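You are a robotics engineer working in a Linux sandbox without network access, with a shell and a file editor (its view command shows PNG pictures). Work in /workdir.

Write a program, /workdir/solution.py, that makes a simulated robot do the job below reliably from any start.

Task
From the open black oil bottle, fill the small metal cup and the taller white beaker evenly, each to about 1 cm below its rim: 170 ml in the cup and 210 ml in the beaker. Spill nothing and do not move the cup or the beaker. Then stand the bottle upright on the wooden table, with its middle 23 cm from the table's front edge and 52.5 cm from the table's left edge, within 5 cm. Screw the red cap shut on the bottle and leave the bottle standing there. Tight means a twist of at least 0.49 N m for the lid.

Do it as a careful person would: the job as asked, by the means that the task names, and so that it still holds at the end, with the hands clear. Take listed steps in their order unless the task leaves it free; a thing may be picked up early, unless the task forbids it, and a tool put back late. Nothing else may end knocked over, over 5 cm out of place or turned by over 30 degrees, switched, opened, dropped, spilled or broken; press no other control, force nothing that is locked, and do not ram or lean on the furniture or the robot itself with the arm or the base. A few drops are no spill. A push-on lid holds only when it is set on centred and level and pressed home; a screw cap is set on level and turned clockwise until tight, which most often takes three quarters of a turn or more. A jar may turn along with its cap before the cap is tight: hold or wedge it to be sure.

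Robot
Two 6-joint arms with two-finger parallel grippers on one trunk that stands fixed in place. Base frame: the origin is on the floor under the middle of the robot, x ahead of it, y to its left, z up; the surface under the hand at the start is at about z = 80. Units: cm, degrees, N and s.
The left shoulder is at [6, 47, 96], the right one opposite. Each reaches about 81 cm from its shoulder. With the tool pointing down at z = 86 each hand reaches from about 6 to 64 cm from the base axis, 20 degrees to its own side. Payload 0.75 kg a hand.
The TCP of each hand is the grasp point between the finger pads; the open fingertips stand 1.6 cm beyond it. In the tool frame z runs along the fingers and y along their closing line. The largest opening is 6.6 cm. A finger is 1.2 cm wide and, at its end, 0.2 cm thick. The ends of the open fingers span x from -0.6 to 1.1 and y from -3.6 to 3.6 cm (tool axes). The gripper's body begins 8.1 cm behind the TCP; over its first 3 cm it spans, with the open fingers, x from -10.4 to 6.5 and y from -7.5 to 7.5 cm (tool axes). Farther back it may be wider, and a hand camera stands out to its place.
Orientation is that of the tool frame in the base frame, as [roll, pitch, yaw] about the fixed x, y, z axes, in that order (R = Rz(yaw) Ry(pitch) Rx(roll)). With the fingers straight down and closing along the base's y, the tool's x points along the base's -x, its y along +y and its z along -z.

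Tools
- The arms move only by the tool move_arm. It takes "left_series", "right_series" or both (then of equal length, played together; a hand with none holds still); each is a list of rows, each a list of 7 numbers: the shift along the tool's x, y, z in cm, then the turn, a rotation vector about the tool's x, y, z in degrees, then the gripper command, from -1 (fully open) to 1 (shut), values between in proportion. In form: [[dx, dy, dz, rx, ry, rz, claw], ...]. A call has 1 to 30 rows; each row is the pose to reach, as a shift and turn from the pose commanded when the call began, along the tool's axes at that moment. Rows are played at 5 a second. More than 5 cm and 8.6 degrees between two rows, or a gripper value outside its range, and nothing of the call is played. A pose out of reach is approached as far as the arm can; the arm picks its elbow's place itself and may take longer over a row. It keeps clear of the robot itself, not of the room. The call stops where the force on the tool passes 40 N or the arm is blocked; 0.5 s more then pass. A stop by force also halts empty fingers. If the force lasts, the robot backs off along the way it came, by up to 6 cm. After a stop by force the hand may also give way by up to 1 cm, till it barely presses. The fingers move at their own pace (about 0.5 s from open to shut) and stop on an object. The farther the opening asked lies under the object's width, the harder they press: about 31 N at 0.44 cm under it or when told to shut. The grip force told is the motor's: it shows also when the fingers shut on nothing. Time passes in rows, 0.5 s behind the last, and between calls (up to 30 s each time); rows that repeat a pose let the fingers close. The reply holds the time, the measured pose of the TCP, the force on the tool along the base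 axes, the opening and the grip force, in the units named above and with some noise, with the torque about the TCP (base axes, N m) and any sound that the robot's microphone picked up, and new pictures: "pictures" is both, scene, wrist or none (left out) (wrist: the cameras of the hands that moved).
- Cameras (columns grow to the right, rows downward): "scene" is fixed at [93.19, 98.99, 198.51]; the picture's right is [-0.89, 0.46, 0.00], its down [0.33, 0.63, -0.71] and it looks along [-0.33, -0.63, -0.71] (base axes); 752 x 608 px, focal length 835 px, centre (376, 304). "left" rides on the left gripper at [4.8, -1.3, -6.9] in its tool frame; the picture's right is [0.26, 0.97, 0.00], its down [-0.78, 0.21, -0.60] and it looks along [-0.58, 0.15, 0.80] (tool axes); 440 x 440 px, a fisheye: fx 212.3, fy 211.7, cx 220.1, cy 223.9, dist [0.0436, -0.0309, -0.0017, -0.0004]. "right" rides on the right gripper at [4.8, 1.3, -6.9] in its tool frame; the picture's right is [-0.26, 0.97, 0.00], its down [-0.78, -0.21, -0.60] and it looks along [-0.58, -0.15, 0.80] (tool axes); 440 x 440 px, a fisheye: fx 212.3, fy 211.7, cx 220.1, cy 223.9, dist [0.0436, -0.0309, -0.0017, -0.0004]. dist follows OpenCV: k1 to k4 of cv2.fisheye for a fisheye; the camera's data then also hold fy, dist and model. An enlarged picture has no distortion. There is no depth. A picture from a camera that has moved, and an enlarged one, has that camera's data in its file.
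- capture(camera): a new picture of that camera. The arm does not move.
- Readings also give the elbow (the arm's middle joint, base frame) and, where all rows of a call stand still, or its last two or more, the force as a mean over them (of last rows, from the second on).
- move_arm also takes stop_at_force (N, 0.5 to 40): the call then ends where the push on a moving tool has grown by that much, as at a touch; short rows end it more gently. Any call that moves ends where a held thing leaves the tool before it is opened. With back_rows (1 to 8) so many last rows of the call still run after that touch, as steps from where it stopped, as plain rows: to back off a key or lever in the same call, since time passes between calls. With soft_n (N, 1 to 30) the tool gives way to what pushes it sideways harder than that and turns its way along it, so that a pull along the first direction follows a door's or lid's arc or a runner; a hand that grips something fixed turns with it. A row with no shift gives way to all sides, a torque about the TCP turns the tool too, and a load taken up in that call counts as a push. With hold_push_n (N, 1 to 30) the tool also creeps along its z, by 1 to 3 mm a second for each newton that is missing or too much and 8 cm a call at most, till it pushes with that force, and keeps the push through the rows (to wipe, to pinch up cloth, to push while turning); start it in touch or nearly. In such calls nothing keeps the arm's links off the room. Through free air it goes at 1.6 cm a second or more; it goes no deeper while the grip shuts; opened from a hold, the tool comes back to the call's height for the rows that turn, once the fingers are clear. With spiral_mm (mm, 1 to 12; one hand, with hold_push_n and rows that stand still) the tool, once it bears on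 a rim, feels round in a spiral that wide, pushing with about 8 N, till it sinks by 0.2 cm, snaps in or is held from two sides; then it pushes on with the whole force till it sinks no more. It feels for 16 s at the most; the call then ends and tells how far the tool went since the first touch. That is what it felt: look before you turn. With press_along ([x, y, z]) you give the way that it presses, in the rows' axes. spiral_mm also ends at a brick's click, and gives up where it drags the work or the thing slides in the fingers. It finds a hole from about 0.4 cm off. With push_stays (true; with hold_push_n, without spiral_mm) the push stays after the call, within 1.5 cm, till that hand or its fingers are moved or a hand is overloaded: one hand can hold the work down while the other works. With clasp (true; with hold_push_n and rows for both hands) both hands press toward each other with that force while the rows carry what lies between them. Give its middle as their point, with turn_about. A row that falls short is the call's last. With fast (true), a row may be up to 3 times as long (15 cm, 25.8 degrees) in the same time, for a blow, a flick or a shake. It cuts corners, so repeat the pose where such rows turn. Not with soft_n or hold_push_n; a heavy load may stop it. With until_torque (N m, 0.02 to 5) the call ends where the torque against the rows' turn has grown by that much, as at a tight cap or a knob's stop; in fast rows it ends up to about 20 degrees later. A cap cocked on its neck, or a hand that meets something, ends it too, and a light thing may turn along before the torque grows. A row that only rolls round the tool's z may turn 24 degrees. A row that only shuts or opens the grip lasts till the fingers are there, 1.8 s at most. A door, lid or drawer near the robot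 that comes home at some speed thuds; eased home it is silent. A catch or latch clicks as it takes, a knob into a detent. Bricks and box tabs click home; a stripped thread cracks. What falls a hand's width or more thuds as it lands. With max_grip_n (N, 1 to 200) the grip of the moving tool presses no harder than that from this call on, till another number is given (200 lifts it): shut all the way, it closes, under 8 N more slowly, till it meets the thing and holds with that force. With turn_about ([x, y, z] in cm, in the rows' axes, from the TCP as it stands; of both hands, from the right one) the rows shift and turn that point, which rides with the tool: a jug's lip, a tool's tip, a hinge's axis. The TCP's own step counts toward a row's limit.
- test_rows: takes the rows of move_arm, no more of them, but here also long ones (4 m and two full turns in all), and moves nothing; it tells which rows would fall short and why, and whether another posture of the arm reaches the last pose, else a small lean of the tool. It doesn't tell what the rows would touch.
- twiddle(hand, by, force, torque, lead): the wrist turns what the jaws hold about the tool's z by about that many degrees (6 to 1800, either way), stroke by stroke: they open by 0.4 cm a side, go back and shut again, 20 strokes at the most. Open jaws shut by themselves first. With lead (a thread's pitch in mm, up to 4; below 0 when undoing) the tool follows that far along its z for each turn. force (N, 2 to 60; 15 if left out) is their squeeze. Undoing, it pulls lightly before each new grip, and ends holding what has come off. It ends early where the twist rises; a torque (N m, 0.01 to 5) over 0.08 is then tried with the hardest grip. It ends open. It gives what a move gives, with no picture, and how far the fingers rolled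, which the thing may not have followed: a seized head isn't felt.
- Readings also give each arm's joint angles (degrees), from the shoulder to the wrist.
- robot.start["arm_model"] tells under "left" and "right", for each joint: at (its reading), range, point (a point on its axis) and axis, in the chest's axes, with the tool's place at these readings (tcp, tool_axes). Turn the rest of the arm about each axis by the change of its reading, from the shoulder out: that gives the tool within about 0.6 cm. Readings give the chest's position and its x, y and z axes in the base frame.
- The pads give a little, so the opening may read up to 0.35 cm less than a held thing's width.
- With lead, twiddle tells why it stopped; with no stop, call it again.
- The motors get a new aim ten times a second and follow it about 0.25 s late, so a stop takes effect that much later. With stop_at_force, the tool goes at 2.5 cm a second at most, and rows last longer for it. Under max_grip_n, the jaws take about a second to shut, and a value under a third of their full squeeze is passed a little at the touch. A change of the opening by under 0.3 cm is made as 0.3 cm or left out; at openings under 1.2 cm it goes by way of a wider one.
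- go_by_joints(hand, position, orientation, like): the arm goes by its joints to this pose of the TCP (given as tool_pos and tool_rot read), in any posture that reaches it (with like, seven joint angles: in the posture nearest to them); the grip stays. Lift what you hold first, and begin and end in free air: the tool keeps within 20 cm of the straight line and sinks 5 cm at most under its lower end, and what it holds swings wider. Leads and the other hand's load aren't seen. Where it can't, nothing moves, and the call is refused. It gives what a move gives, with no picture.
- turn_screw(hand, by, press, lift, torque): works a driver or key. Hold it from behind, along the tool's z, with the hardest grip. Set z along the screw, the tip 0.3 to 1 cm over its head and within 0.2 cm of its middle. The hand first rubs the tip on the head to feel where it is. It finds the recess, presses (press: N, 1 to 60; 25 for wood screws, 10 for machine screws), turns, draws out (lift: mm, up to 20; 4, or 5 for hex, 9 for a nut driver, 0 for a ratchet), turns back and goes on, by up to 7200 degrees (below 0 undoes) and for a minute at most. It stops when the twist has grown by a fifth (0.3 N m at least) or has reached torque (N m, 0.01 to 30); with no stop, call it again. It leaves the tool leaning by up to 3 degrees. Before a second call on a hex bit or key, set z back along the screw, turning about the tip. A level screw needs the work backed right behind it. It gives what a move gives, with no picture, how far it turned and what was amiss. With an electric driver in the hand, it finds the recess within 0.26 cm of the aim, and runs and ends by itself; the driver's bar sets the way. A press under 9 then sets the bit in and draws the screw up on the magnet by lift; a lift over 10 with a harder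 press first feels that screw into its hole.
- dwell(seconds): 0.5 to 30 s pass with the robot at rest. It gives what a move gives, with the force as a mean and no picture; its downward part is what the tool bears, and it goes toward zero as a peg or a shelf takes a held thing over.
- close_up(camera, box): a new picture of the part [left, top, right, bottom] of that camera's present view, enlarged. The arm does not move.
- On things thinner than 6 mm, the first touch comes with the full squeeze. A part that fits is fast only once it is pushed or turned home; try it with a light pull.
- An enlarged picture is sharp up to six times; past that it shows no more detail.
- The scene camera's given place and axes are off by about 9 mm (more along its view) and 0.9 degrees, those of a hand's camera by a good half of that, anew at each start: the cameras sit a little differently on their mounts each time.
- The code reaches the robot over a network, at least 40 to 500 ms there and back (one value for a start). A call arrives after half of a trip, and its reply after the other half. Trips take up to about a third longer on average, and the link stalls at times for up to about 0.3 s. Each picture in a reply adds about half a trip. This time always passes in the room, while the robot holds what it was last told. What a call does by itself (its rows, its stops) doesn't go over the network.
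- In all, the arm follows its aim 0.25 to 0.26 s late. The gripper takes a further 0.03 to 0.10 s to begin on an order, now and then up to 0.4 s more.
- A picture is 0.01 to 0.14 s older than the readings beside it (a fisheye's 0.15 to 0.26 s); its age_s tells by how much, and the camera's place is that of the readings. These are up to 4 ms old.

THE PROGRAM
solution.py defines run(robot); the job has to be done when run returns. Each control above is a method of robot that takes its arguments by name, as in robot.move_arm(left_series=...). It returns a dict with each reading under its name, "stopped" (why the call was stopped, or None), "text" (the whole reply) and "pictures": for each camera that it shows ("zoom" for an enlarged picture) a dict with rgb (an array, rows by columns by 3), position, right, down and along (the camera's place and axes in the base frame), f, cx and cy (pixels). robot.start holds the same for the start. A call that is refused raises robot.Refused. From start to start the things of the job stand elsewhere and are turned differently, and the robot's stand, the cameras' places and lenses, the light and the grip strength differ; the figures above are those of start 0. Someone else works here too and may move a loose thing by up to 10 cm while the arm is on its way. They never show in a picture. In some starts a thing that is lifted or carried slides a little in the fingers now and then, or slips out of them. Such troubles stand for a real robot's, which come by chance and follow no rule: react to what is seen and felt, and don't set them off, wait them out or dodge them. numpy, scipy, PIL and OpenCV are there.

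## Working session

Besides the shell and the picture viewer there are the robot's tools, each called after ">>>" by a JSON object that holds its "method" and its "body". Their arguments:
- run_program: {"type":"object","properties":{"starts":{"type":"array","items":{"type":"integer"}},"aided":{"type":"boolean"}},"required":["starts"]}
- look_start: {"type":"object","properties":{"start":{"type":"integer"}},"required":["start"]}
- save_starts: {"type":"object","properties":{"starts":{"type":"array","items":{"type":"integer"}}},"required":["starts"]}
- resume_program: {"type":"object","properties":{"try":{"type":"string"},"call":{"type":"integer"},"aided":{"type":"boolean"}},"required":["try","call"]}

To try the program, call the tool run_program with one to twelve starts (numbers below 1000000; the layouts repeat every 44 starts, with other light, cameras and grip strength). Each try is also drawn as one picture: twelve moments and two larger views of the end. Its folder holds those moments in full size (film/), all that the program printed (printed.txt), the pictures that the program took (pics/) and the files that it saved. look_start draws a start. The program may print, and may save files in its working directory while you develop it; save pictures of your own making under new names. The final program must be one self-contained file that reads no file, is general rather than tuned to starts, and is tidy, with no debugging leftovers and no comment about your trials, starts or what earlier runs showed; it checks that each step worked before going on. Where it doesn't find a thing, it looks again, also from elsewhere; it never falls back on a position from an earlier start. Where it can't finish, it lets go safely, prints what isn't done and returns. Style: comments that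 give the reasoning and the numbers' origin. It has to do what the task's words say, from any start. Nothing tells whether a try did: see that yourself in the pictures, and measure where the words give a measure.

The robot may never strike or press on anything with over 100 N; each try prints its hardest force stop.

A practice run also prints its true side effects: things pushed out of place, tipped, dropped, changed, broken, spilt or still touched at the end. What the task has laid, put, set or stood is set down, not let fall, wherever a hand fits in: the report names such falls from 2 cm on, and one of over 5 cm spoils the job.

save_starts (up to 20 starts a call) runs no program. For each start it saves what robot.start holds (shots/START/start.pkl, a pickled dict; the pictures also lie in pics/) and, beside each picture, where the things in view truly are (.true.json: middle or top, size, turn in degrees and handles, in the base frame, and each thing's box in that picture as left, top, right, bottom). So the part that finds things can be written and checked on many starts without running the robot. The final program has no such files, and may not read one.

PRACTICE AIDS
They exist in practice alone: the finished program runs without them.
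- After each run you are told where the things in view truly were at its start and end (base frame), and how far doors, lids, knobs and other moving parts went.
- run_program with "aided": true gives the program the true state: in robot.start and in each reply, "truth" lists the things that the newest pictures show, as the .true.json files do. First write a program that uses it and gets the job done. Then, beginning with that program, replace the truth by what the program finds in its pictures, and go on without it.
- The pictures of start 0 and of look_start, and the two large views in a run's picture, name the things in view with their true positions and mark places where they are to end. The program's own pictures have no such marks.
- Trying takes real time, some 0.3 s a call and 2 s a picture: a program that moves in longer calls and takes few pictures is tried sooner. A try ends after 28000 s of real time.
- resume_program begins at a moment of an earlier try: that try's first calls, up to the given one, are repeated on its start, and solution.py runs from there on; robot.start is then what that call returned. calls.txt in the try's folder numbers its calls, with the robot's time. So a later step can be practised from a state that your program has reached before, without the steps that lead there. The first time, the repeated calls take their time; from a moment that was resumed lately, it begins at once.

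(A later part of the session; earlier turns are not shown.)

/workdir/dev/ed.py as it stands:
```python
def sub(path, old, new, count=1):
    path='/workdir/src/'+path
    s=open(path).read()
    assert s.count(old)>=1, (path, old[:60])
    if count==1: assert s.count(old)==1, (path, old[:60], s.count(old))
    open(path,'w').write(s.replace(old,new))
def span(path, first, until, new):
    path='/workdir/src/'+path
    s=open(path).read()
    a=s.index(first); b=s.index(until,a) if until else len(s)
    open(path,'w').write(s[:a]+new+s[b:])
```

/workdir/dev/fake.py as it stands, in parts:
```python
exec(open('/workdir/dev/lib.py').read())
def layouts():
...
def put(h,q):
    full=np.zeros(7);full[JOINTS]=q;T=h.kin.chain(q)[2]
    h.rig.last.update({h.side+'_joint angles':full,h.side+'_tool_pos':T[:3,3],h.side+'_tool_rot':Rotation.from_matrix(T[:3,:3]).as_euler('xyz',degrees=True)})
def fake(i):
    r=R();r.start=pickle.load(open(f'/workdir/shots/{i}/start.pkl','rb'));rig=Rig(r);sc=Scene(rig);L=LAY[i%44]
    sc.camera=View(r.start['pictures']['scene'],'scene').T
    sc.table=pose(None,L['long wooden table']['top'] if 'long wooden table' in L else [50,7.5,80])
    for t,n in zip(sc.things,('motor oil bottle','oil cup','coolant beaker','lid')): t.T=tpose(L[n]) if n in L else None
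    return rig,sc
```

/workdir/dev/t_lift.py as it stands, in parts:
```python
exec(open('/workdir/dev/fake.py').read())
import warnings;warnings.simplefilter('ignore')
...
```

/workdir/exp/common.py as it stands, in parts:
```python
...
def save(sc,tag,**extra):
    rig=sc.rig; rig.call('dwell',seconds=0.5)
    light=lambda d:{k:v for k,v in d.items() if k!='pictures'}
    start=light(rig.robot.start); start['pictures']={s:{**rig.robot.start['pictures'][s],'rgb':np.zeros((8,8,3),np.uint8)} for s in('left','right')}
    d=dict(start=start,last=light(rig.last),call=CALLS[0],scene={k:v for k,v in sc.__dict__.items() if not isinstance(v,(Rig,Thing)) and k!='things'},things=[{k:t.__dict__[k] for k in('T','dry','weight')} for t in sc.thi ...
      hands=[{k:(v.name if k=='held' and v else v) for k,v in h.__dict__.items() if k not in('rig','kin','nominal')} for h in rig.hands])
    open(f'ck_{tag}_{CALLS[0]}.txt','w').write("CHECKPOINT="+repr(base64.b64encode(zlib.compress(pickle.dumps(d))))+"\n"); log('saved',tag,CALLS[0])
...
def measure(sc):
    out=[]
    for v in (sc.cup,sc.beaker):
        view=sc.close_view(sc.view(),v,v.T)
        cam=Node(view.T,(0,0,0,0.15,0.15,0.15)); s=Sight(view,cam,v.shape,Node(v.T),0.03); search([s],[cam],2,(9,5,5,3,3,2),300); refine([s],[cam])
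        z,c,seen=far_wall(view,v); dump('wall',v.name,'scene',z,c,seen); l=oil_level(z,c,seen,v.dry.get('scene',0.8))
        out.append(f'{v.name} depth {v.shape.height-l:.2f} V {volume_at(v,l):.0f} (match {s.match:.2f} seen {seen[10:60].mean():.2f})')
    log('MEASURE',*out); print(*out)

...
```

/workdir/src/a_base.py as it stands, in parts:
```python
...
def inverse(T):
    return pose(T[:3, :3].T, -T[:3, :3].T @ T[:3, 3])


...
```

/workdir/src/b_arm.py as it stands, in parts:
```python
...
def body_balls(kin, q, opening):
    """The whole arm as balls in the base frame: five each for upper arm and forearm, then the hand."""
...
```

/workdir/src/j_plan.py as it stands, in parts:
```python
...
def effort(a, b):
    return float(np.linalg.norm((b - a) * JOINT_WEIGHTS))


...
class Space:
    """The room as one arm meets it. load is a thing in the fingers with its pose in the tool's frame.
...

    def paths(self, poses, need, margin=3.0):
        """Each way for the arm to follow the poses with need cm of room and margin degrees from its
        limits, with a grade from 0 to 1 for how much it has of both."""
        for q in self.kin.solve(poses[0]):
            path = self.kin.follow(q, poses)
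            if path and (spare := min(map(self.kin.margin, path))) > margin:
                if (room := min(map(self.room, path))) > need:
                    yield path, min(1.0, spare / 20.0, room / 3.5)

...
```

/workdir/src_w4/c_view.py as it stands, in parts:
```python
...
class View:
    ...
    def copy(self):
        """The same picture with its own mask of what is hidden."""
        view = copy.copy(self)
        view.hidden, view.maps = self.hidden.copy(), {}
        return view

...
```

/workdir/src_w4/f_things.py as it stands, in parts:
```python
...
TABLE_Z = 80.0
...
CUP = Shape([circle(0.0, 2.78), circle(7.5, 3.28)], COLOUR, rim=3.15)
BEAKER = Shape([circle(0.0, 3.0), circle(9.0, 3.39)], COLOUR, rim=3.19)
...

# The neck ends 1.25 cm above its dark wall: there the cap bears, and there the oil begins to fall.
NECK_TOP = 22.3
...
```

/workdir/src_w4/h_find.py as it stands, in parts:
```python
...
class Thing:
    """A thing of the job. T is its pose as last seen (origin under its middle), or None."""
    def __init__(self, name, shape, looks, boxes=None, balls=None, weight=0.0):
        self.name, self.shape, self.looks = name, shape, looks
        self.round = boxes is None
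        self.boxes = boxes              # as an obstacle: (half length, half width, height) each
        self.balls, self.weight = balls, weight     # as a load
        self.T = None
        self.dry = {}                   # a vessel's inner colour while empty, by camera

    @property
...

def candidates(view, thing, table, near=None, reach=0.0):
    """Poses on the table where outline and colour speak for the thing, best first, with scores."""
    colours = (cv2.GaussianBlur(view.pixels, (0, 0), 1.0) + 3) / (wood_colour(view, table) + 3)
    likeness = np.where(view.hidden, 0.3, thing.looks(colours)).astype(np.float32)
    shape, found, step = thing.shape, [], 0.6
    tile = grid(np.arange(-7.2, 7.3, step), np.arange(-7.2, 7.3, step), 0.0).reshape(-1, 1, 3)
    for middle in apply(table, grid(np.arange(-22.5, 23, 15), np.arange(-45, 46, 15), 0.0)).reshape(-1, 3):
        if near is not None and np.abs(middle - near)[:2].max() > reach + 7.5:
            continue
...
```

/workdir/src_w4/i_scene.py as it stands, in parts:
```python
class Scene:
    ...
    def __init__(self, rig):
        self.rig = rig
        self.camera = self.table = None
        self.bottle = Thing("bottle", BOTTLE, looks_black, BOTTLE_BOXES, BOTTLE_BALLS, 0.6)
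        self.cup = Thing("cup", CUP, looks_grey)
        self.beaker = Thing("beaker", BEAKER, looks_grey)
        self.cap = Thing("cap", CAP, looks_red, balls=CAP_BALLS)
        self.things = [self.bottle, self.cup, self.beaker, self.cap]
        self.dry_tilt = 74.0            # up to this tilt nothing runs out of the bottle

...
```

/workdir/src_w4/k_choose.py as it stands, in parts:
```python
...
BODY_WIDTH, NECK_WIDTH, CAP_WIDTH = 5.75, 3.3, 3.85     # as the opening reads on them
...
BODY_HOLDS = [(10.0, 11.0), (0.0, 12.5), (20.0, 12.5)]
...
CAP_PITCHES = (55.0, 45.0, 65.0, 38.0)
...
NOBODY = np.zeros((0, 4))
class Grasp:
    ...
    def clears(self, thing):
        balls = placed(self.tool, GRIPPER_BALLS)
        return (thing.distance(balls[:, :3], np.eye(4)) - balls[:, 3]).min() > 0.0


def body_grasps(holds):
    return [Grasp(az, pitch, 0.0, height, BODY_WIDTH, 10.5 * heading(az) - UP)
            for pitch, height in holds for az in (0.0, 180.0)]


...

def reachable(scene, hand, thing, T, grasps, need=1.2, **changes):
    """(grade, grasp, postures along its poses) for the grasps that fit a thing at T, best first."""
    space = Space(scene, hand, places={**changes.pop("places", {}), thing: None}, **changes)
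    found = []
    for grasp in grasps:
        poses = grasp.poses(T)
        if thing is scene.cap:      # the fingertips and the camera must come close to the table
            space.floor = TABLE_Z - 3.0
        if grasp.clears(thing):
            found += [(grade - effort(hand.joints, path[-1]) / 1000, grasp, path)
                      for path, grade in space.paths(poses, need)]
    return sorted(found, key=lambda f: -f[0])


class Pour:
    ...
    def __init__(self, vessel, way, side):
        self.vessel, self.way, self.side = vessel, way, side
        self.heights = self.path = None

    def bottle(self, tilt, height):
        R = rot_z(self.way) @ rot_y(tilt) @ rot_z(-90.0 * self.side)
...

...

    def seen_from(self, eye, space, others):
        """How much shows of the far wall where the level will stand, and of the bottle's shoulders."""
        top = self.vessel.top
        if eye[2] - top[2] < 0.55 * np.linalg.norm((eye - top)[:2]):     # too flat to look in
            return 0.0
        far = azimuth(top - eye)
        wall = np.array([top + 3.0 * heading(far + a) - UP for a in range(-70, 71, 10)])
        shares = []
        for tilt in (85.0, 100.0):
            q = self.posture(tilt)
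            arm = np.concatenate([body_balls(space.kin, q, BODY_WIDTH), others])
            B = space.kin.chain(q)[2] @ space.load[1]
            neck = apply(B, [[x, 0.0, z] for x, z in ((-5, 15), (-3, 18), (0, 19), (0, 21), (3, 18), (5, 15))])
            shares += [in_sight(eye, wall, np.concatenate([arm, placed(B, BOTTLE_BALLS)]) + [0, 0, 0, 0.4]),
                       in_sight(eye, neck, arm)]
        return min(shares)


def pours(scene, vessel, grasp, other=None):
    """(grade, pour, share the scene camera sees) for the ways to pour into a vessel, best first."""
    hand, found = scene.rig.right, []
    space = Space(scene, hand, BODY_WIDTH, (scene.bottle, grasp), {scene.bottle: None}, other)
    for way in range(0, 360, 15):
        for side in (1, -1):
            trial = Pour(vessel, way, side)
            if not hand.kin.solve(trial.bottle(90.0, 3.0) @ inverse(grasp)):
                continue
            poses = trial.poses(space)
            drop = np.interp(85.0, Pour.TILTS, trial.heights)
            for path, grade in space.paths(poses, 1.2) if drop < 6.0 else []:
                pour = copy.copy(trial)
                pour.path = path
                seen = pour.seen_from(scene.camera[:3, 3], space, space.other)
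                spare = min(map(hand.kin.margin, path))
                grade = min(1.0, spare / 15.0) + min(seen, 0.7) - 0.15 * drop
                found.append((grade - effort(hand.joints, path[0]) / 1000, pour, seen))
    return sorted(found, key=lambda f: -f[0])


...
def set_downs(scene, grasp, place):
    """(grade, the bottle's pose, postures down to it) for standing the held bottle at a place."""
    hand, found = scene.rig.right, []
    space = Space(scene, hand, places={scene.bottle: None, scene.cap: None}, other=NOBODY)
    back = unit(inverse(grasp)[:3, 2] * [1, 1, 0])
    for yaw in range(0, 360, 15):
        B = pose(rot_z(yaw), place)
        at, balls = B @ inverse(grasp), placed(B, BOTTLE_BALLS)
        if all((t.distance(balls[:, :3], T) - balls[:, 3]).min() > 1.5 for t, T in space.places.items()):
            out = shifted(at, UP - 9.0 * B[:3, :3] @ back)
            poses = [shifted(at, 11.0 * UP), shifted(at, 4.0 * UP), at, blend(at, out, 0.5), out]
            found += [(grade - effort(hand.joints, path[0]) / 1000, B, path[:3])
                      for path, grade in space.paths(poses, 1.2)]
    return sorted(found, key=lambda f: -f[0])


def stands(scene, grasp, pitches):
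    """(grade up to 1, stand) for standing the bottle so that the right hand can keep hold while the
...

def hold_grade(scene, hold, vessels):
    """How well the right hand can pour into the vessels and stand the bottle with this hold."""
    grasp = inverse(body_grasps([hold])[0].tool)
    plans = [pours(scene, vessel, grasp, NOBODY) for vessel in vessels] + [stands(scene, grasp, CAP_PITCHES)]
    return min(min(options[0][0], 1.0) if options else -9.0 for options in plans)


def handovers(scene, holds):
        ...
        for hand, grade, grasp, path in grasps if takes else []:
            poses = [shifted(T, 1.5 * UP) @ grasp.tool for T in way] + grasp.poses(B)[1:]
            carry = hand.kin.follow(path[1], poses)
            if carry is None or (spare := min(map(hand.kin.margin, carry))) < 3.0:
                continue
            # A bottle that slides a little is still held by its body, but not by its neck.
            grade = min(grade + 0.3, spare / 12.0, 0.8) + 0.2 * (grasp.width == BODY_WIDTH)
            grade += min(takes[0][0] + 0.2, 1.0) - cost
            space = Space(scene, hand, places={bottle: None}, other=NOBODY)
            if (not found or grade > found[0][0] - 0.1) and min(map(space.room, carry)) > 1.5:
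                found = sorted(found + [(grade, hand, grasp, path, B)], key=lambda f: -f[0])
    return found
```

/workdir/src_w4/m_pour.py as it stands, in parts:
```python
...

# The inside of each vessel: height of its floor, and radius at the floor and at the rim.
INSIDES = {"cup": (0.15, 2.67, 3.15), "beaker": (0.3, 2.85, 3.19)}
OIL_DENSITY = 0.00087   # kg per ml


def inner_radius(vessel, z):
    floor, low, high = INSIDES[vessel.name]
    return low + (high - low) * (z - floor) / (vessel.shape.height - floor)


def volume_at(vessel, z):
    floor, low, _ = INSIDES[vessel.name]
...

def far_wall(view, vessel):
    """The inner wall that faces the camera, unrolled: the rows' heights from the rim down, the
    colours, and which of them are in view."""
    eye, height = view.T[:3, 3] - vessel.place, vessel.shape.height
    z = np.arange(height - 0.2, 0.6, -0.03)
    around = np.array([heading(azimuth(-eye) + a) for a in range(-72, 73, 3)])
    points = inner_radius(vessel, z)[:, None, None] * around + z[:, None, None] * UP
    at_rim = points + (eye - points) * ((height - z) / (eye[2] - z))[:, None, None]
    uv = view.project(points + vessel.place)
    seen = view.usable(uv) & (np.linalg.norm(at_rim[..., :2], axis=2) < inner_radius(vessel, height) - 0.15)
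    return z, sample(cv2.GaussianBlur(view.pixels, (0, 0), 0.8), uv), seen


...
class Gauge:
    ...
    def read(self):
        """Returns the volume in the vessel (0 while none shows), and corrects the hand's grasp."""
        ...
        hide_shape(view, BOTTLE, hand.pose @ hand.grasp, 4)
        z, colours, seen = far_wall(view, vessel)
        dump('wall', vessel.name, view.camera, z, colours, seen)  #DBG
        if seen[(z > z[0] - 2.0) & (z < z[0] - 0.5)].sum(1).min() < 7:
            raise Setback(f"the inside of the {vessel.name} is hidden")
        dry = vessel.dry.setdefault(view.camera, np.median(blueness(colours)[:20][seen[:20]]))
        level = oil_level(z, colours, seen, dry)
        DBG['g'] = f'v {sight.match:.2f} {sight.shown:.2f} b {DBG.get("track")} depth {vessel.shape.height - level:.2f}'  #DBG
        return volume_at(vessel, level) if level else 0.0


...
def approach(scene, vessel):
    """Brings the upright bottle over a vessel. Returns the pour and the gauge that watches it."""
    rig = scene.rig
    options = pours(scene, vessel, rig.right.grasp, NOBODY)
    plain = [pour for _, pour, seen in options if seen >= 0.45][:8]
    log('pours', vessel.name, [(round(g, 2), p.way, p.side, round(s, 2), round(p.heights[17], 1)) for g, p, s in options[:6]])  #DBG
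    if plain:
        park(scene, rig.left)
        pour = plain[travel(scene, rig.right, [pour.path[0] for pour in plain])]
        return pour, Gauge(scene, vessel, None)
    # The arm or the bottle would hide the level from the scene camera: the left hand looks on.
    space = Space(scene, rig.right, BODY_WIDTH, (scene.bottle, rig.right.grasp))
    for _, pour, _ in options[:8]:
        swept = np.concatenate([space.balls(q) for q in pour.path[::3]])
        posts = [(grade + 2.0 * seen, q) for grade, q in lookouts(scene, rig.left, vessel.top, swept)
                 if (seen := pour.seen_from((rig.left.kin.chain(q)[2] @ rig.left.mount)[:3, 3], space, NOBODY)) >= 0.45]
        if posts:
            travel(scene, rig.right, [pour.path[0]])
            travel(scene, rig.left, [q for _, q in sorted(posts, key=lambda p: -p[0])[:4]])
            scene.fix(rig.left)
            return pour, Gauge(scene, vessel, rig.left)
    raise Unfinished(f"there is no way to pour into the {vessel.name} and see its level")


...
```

```bash
cd /workdir && python3 - <<'EOF'
import sys; sys.path.insert(0,'/workdir/dev')
from ed import *
# ---- planning
sub('j_plan.py','''        limits, with a grade from 0 to 1 for how much it has of both."""''','''        limits, with a grade up to 1 for how much it has of both and how little it is strained."""''')
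sub('j_plan.py','''min(1.0, spare / 20.0, room / 3.5)''','''min(1.0, spare / 20.0, room / 3.5) - self.strain(path)''')
sub('j_plan.py','''    def paths(self, poses''','''    def strain(self, path):
        """What a path's grade loses by coming near the limit of the shoulder's strength."""
        return 3.0 * max(0.0, max(map(self.overload, path)) + 0.05)

    def paths(self, poses''')
sub('k_choose.py','''    found = []
    for grasp in grasps:
        poses = grasp.poses(T)
        if thing is scene.cap:      # the fingertips and the camera must come close to the table
            space.floor = TABLE_Z - 3.0
        if grasp.clears(thing):
            found += [(grade - effort(hand.joints, path[-1]) / 1000, grasp, path)
                      for path, grade in space.paths(poses, need)]
''','''    space.weight, found = thing.weight, []
    if thing is scene.cap:      # the fingertips and the camera must come close to the table
        space.floor = TABLE_Z - 3.0
    for grasp in grasps:
        if grasp.clears(thing):
            found += [(grade - effort(hand.joints, path[-1]) / 1000, grasp, path)
                      for path, grade in space.paths(grasp.poses(T), 1.2)]
''')
sub('k_choose.py','def reachable(scene, hand, thing, T, grasps, need=1.2, **changes):','def reachable(scene, hand, thing, T, grasps, other=None):')
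sub('k_choose.py','''    space = Space(scene, hand, places={**changes.pop("places", {}), thing: None}, **changes)
''','''    space = Space(scene, hand, places={thing: None}, other=other)
''')
sub('k_choose.py','''def pours(scene, vessel, grasp, other=None):
    """(grade, pour, share the scene camera sees) for the ways to pour into a vessel, best first."""
    hand, found = scene.rig.right, []
    space = Space(scene, hand, BODY_WIDTH, (scene.bottle, grasp), {scene.bottle: None}, other)
''','''def pours(scene, vessel, grasp, poured=0.0):
    """(grade, pour, share the scene camera sees) for the ways to pour into a vessel, best first;
    poured is how much will have left the bottle by then."""
    hand, found = scene.rig.right, []
    space = Space(scene, hand, BODY_WIDTH, (scene.bottle, grasp), {scene.bottle: None}, NOBODY)
    space.weight -= OIL_DENSITY * poured
''')
sub('k_choose.py','''            for path, grade in space.paths(poses, 1.2) if drop < 6.0 else []:
                pour = copy.copy(trial)
                pour.path = path
                seen = pour.seen_from(scene.camera[:3, 3], space, space.other)
                spare = min(map(hand.kin.margin, path))
                grade = min(1.0, spare / 15.0) + min(seen, 0.7) - 0.15 * drop
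''','''            for path, _ in space.paths(poses, 1.2) if drop < 6.0 else []:
                pour = copy.copy(trial)
                pour.path, pour.strain = path, space.strain(path)
                seen = pour.seen_from(scene.camera[:3, 3], space)
                spare = min(map(hand.kin.margin, path))
                grade = min(1.0, spare / 15.0) + min(seen, 0.7) - 0.15 * drop - 2.0 * pour.strain
''')
sub('k_choose.py','self.heights = self.path = None','self.heights = self.path = self.strain = None')
sub('k_choose.py','def seen_from(self, eye, space, others):','def seen_from(self, eye, space):')
sub('k_choose.py','arm = np.concatenate([body_balls(space.kin, q, BODY_WIDTH), others])','arm = body_balls(space.kin, q, BODY_WIDTH)')
sub('k_choose.py','''    plans = [pours(scene, vessel, grasp, NOBODY) for vessel in vessels] + [stands(scene, grasp, CAP_PITCHES)]
''','''    plans = [pours(scene, vessel, grasp, sum(v.wanted - v.filled for v in vessels[:i]))
             for i, vessel in enumerate(vessels)] + [stands(scene, grasp, CAP_PITCHES)]
''')
sub('k_choose.py','''    space = Space(scene, hand, places={scene.bottle: None, scene.cap: None}, other=NOBODY)
    back''','''    space = Space(scene, hand, places={scene.bottle: None, scene.cap: None}, other=NOBODY)
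    back''')
sub('k_choose.py','''            space = Space(scene, hand, places={bottle: None}, other=NOBODY)
            if (not found or grade > found[0][0] - 0.1) and min(map(space.room, carry)) > 1.5:
''','''            space = Space(scene, hand, places={bottle: None}, other=NOBODY)
            space.weight = bottle.weight
            if space.strain(carry) > max(0.15, space.strain(carry[:1]) + 0.03):
                continue
            if (not found or grade > found[0][0] - 0.1) and min(map(space.room, carry)) > 1.5:
''')
sub('k_choose.py','def hold_grade(','''def pouring_order(scene):
    """The cup first, unless it stands so far out that the full bottle would strain the shoulder."""
    options = pours(scene, scene.cup, inverse(body_grasps(BODY_HOLDS)[0].tool))
    easy = options and options[0][1].strain < 0.1
    return [scene.cup, scene.beaker] if easy else [scene.beaker, scene.cup]


def hold_grade(''')
sub('m_pour.py','OIL_DENSITY = 0.00087   # kg per ml\n','')
sub('f_things.py','''# The neck ends''','''FULL_WEIGHT = 0.6       # kg, by the sag of the arm that holds the bottle
OIL_DENSITY = 0.00087   # kg per ml

# The neck ends''')
sub('i_scene.py','''BOTTLE_BALLS, 0.6)
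        self.cup = Thing("cup", CUP, looks_grey)
        self.beaker = Thing("beaker", BEAKER, looks_grey)
''','''BOTTLE_BALLS, FULL_WEIGHT)
        self.cup = Vessel("cup", CUP, 170.0, (0.15, 2.67, 3.15))
        self.beaker = Vessel("beaker", BEAKER, 210.0, (0.3, 2.85, 3.19))
''')
sub('i_scene.py','self.dry_tilt = 74.0            # up to this tilt nothing runs out of the bottle','''# Up to this tilt nothing runs out. The oil comes at about 86 degrees, so there is room for
        # a bottle that is 200 ml fuller.
        self.dry_tilt = 80.0''')
sub('h_find.py','''        self.dry = {}                   # a vessel's inner colour while empty, by camera
''','')
sub('h_find.py','''def candidates(''','''class Vessel(Thing):
    """inside is the height of its floor, and its inner radius at the floor and at the rim."""

    def __init__(self, name, shape, wanted, inside):
        super().__init__(name, shape, looks_grey)
        self.wanted, self.filled = wanted, 0.0      # ml
        self.floor, self.narrow, self.wide = inside
        self.dry = {}                   # its inner colour while empty, by camera

    def radius(self, z):
        return self.narrow + (self.wide - self.narrow) * (z - self.floor) / (self.shape.height - self.floor)

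    def volume(self, z):
        r = self.radius(z)
        return math.pi * (z - self.floor) * (self.narrow ** 2 + self.narrow * r + r * r) / 3


def candidates(''')
span('m_pour.py','# The inside of each vessel','def far_wall','')
sub('m_pour.py','inner_radius(vessel, z)','vessel.radius(z)')
sub('m_pour.py','inner_radius(vessel, height)','vessel.wide')
sub('m_pour.py','volume_at(vessel, level)','vessel.volume(level)')
sub('m_pour.py','options = pours(scene, vessel, rig.right.grasp, NOBODY)','options = pours(scene, vessel, rig.right.grasp)')
sub('m_pour.py','[:3, 3], space, NOBODY))','[:3, 3], space))')
s=open('/workdir/exp/common.py').read().replace('volume_at(v,l)','v.volume(l)').replace("{k:t.__dict__[k] for k in('T','dry','weight')}","{k:t.__dict__[k] for k in('T','dry','weight','filled') if k in t.__dict__}")
open('/workdir/exp/common.py','w').write(s)
EOF
cat > dev/t_pour.py <<'EOF'
exec(open('/workdir/dev/fake.py').read())
import warnings;warnings.simplefilter('ignore')
PARK=np.array([-10,-35,115,0,90,0.])
for i in eval(sys.argv[1]):
    rig,sc=fake(i);t0=time.time();put(rig.left,PARK)
    order=pouring_order(sc); out=f'{i:2d} {order[0].name:6s}'
    for h in BODY_HOLDS:
        g=inverse(body_grasps([h])[0].tool); out+=' |'
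        for k,v in enumerate(order):
            o=pours(sc,v,g,k*order[0].wanted)
            pl=[x for x in o if x[2]>=0.45]
            out+=f' {o[0][0]:5.2f}/{o[0][1].strain:.2f}/{o[0][2]:.1f}' + ('' if pl and pl[0] is o[0] else f'({pl[0][0]:.2f}/{pl[0][1].strain:.2f})' if pl else '(-)') if o else '       -      '
    print(out,f'[{time.time()-t0:.0f}]',flush=True)
EOF
(python3 dev/t_pour.py "range(0,22)" > /tmp/a.txt &  python3 dev/t_pour.py "range(22,44)" > /tmp/b.txt; wait); cat /tmp/a.txt /tmp/b.txt
```

```text
 0 cup    |  1.20/0.00/1.0  1.19/0.00/1.0 |  1.19/0.00/1.0  1.19/0.00/1.0 |  1.26/0.00/1.0  1.20/0.00/1.0 [2]
 1 cup    |  1.22/0.00/1.0  1.25/0.00/1.0 |  1.23/0.00/1.0  1.25/0.00/1.0 |  1.23/0.00/1.0  1.25/0.00/1.0 [2]
 2 beaker |  1.20/0.00/0.8  0.89/0.15/0.8 |  1.20/0.00/0.8  0.50/0.06/0.1(0.49/0.14) |  1.20/0.00/0.8  0.67/0.19/0.7 [2]
 3 cup    |  1.16/0.00/1.0  1.18/0.00/1.0 |  1.16/0.00/1.0  1.20/0.00/1.0 |  1.16/0.00/1.0  1.19/0.00/1.0 [2]
 4 beaker |  1.20/0.00/0.7 -0.16/0.32/0.5 |  1.20/0.00/0.7  0.17/0.22/0.4(-) |  1.21/0.00/0.7 -0.72/0.32/0.0(-) [1]
 5 cup    |  1.21/0.00/1.0  1.21/0.00/0.8 |  1.20/0.00/1.0  1.21/0.00/0.8 |  1.18/0.00/1.0  1.22/0.00/0.7 [2]
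 6 beaker |  0.96/0.00/0.8  1.18/0.00/0.8 |  0.95/0.00/0.8  1.19/0.00/1.0 |  0.99/0.00/0.8  0.53/0.00/0.0(-0.29/0.50) [2]
 7 beaker |  1.25/0.00/1.0  0.48/0.27/1.0 |  1.26/0.00/1.0  1.09/0.00/0.8 |  1.23/0.00/1.0  0.68/0.00/1.0 [1]
 8 cup    |  1.16/0.00/0.7  1.15/0.00/0.9 |  1.15/0.00/0.7  1.15/0.00/0.9 |  1.19/0.00/0.7  1.14/0.00/0.8 [2]
 9 beaker |  1.23/0.00/1.0  1.23/0.00/0.9 |  1.22/0.00/1.0  1.23/0.00/0.9 |  1.24/0.00/1.0  1.25/0.00/0.9 [2]
10 cup    |  1.18/0.00/0.8  1.23/0.00/0.8 |  1.17/0.00/0.8  1.22/0.00/0.8 |  1.01/0.07/0.8  1.22/0.00/0.8 [2]
11 cup    |  1.09/0.00/0.9  1.21/0.00/0.9 |  1.18/0.00/0.7  1.21/0.00/0.7 |  0.93/0.00/0.8  1.21/0.00/0.8 [2]
12 cup    |  1.22/0.00/0.8  1.22/0.00/0.9 |  1.21/0.00/0.8  1.22/0.00/0.9 |  1.23/0.00/0.8  1.23/0.00/0.9 [2]
13 cup    |  1.22/0.00/1.0  1.23/0.00/1.0 |  1.22/0.00/1.0  1.23/0.00/1.0 |  1.23/0.00/1.0  1.24/0.00/1.0 [2]
14 beaker |  1.23/0.00/0.8  0.81/0.04/0.8 |  1.23/0.00/0.8  1.12/0.02/0.8 |  1.24/0.00/0.8  0.75/0.16/0.7 [2]
15 cup    |  1.20/0.00/0.7  1.22/0.00/0.8 |  1.19/0.00/0.7  1.21/0.00/0.8 |  1.21/0.00/0.7  1.23/0.00/0.8 [2]
16 cup    |  1.17/0.00/0.9  1.14/0.00/0.7 |  1.16/0.00/0.9  1.11/0.00/0.7 |  1.16/0.00/0.8  1.02/0.00/0.8 [2]
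17 cup    |  1.19/0.00/1.0  1.21/0.00/1.0 |  1.18/0.00/1.0  1.21/0.00/1.0 |  1.18/0.00/1.0  1.22/0.00/1.0 [2]
18 cup    |  1.18/0.00/1.0  1.24/0.00/1.0 |  1.18/0.00/1.0  1.24/0.00/1.0 |  1.24/0.00/1.0  1.23/0.00/0.8 [2]
19 cup    |  1.19/0.00/0.7  1.21/0.00/0.8 |  1.18/0.00/0.7  1.20/0.00/0.8 |  1.08/0.00/0.6  1.22/0.00/0.8 [2]
20 beaker |  1.25/0.00/1.0 -0.05/0.00/0.4(-) |  1.25/0.00/1.0  0.56/0.00/0.4(-) |  1.25/0.00/0.9 -1.05/0.53/0.0(-) [2]
21 cup    |  1.20/0.00/0.7  1.22/0.00/0.8 |  1.20/0.00/0.7  1.21/0.00/0.8 |  1.21/0.00/0.7  1.21/0.00/0.8 [2]
22 cup    |  0.87/0.00/0.4(0.06/0.26)  1.21/0.00/0.7 |  0.86/0.00/0.4(0.52/0.24)  1.21/0.00/0.7 |  1.01/0.00/0.7  1.21/0.00/0.8 [1]
23 cup    |  1.20/0.00/1.0  1.26/0.00/1.0 |  1.19/0.00/0.8  1.25/0.00/1.0 |  0.98/0.00/0.7  1.26/0.00/1.0 [2]
24 cup    |  1.22/0.00/0.8  1.21/0.00/0.7 |  1.21/0.00/0.8  1.21/0.00/0.7 |  1.25/0.00/0.7  1.21/0.00/0.8 [2]
25 cup    |  1.21/0.00/1.0  1.25/0.00/1.0 |  1.19/0.00/1.0  1.25/0.00/1.0 |  1.18/0.00/1.0  1.25/0.00/1.0 [2]
26 cup    |  1.24/0.00/0.9  1.19/0.00/0.8 |  1.23/0.00/0.9  1.20/0.00/0.8 |  1.25/0.00/0.8  1.19/0.00/0.8 [2]
27 beaker |  1.22/0.00/0.7 -0.14/0.18/0.8 |  1.22/0.00/0.7  0.44/0.17/0.8 |  1.19/0.00/0.7 -1.08/0.72/0.7 [1]
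28 beaker |  1.21/0.00/0.8  0.67/0.00/1.0 |  1.21/0.00/0.8  0.96/0.05/1.0 |  1.20/0.00/0.7 -0.78/0.58/1.0 [1]
29 cup    |  1.24/0.00/1.0  1.21/0.00/1.0 |  1.23/0.00/1.0  1.22/0.00/1.0 |  1.26/0.00/1.0  1.22/0.00/1.0 [2]
30 cup    |  1.21/0.00/1.0  1.23/0.00/1.0 |  1.19/0.00/1.0  1.23/0.00/1.0 |  1.22/0.00/1.0  1.24/0.00/1.0 [2]
31 beaker |  1.24/0.00/1.0  1.22/0.00/1.0 |  1.25/0.00/1.0  1.21/0.00/1.0 |  1.25/0.00/1.0  1.24/0.00/1.0 [2]
32 beaker |  1.24/0.00/0.9 -0.14/0.30/0.4(-0.23/0.42) |  1.24/0.00/0.9 -0.04/0.29/0.4(-0.17/0.40) |  1.25/0.00/0.8       -       [1]
33 cup    |  1.20/0.00/1.0  1.25/0.00/1.0 |  1.19/0.00/1.0  1.25/0.00/1.0 |  1.18/0.00/1.0  1.26/0.00/1.0 [2]
34 cup    |  1.15/0.00/1.0  1.12/0.00/1.0 |  1.16/0.00/1.0  1.01/0.00/1.0 |  1.15/0.00/1.0  1.17/0.00/0.7 [2]
35 cup    |  1.14/0.00/0.8  1.15/0.00/0.9 |  1.14/0.00/0.8  1.17/0.00/0.8 |  1.14/0.00/0.8  1.16/0.00/0.8 [2]
36 cup    |  1.10/0.06/1.0  1.21/0.00/1.0 |  1.10/0.04/1.0  1.21/0.00/1.0 |  0.97/0.13/1.0  1.23/0.00/1.0 [2]
37 beaker |  1.26/0.00/1.0  0.52/0.16/1.0 |  1.25/0.00/1.0  0.51/0.14/0.5 |  1.26/0.00/0.8  0.47/0.21/0.9 [1]
38 cup    |  1.19/0.00/1.0  1.20/0.00/1.0 |  1.20/0.00/1.0  1.21/0.00/1.0 |  1.17/0.00/1.0  1.22/0.00/1.0 [2]
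39 beaker |  1.21/0.00/0.8  0.13/0.04/0.0(-) |  1.20/0.00/0.8  0.41/0.08/0.1(-) |  1.18/0.00/0.7       -       [1]
40 cup    |  1.24/0.00/1.0  1.25/0.00/1.0 |  1.24/0.00/1.0  1.25/0.00/0.8 |  1.25/0.00/0.8  1.24/0.00/0.7 [2]
41 cup    |  1.21/0.00/1.0  1.24/0.00/1.0 |  1.19/0.00/1.0  1.23/0.00/1.0 |  1.13/0.05/1.0  1.25/0.00/1.0 [2]
42 cup    |  1.20/0.00/1.0  1.24/0.00/1.0 |  1.19/0.00/1.0  1.24/0.00/1.0 |  1.18/0.00/1.0  1.25/0.00/1.0 [2]
43 beaker |  1.25/0.00/1.0  0.52/0.29/1.0 |  1.25/0.00/1.0  0.65/0.28/1.0 |  1.25/0.00/1.0  0.19/0.34/1.0 [2]
```

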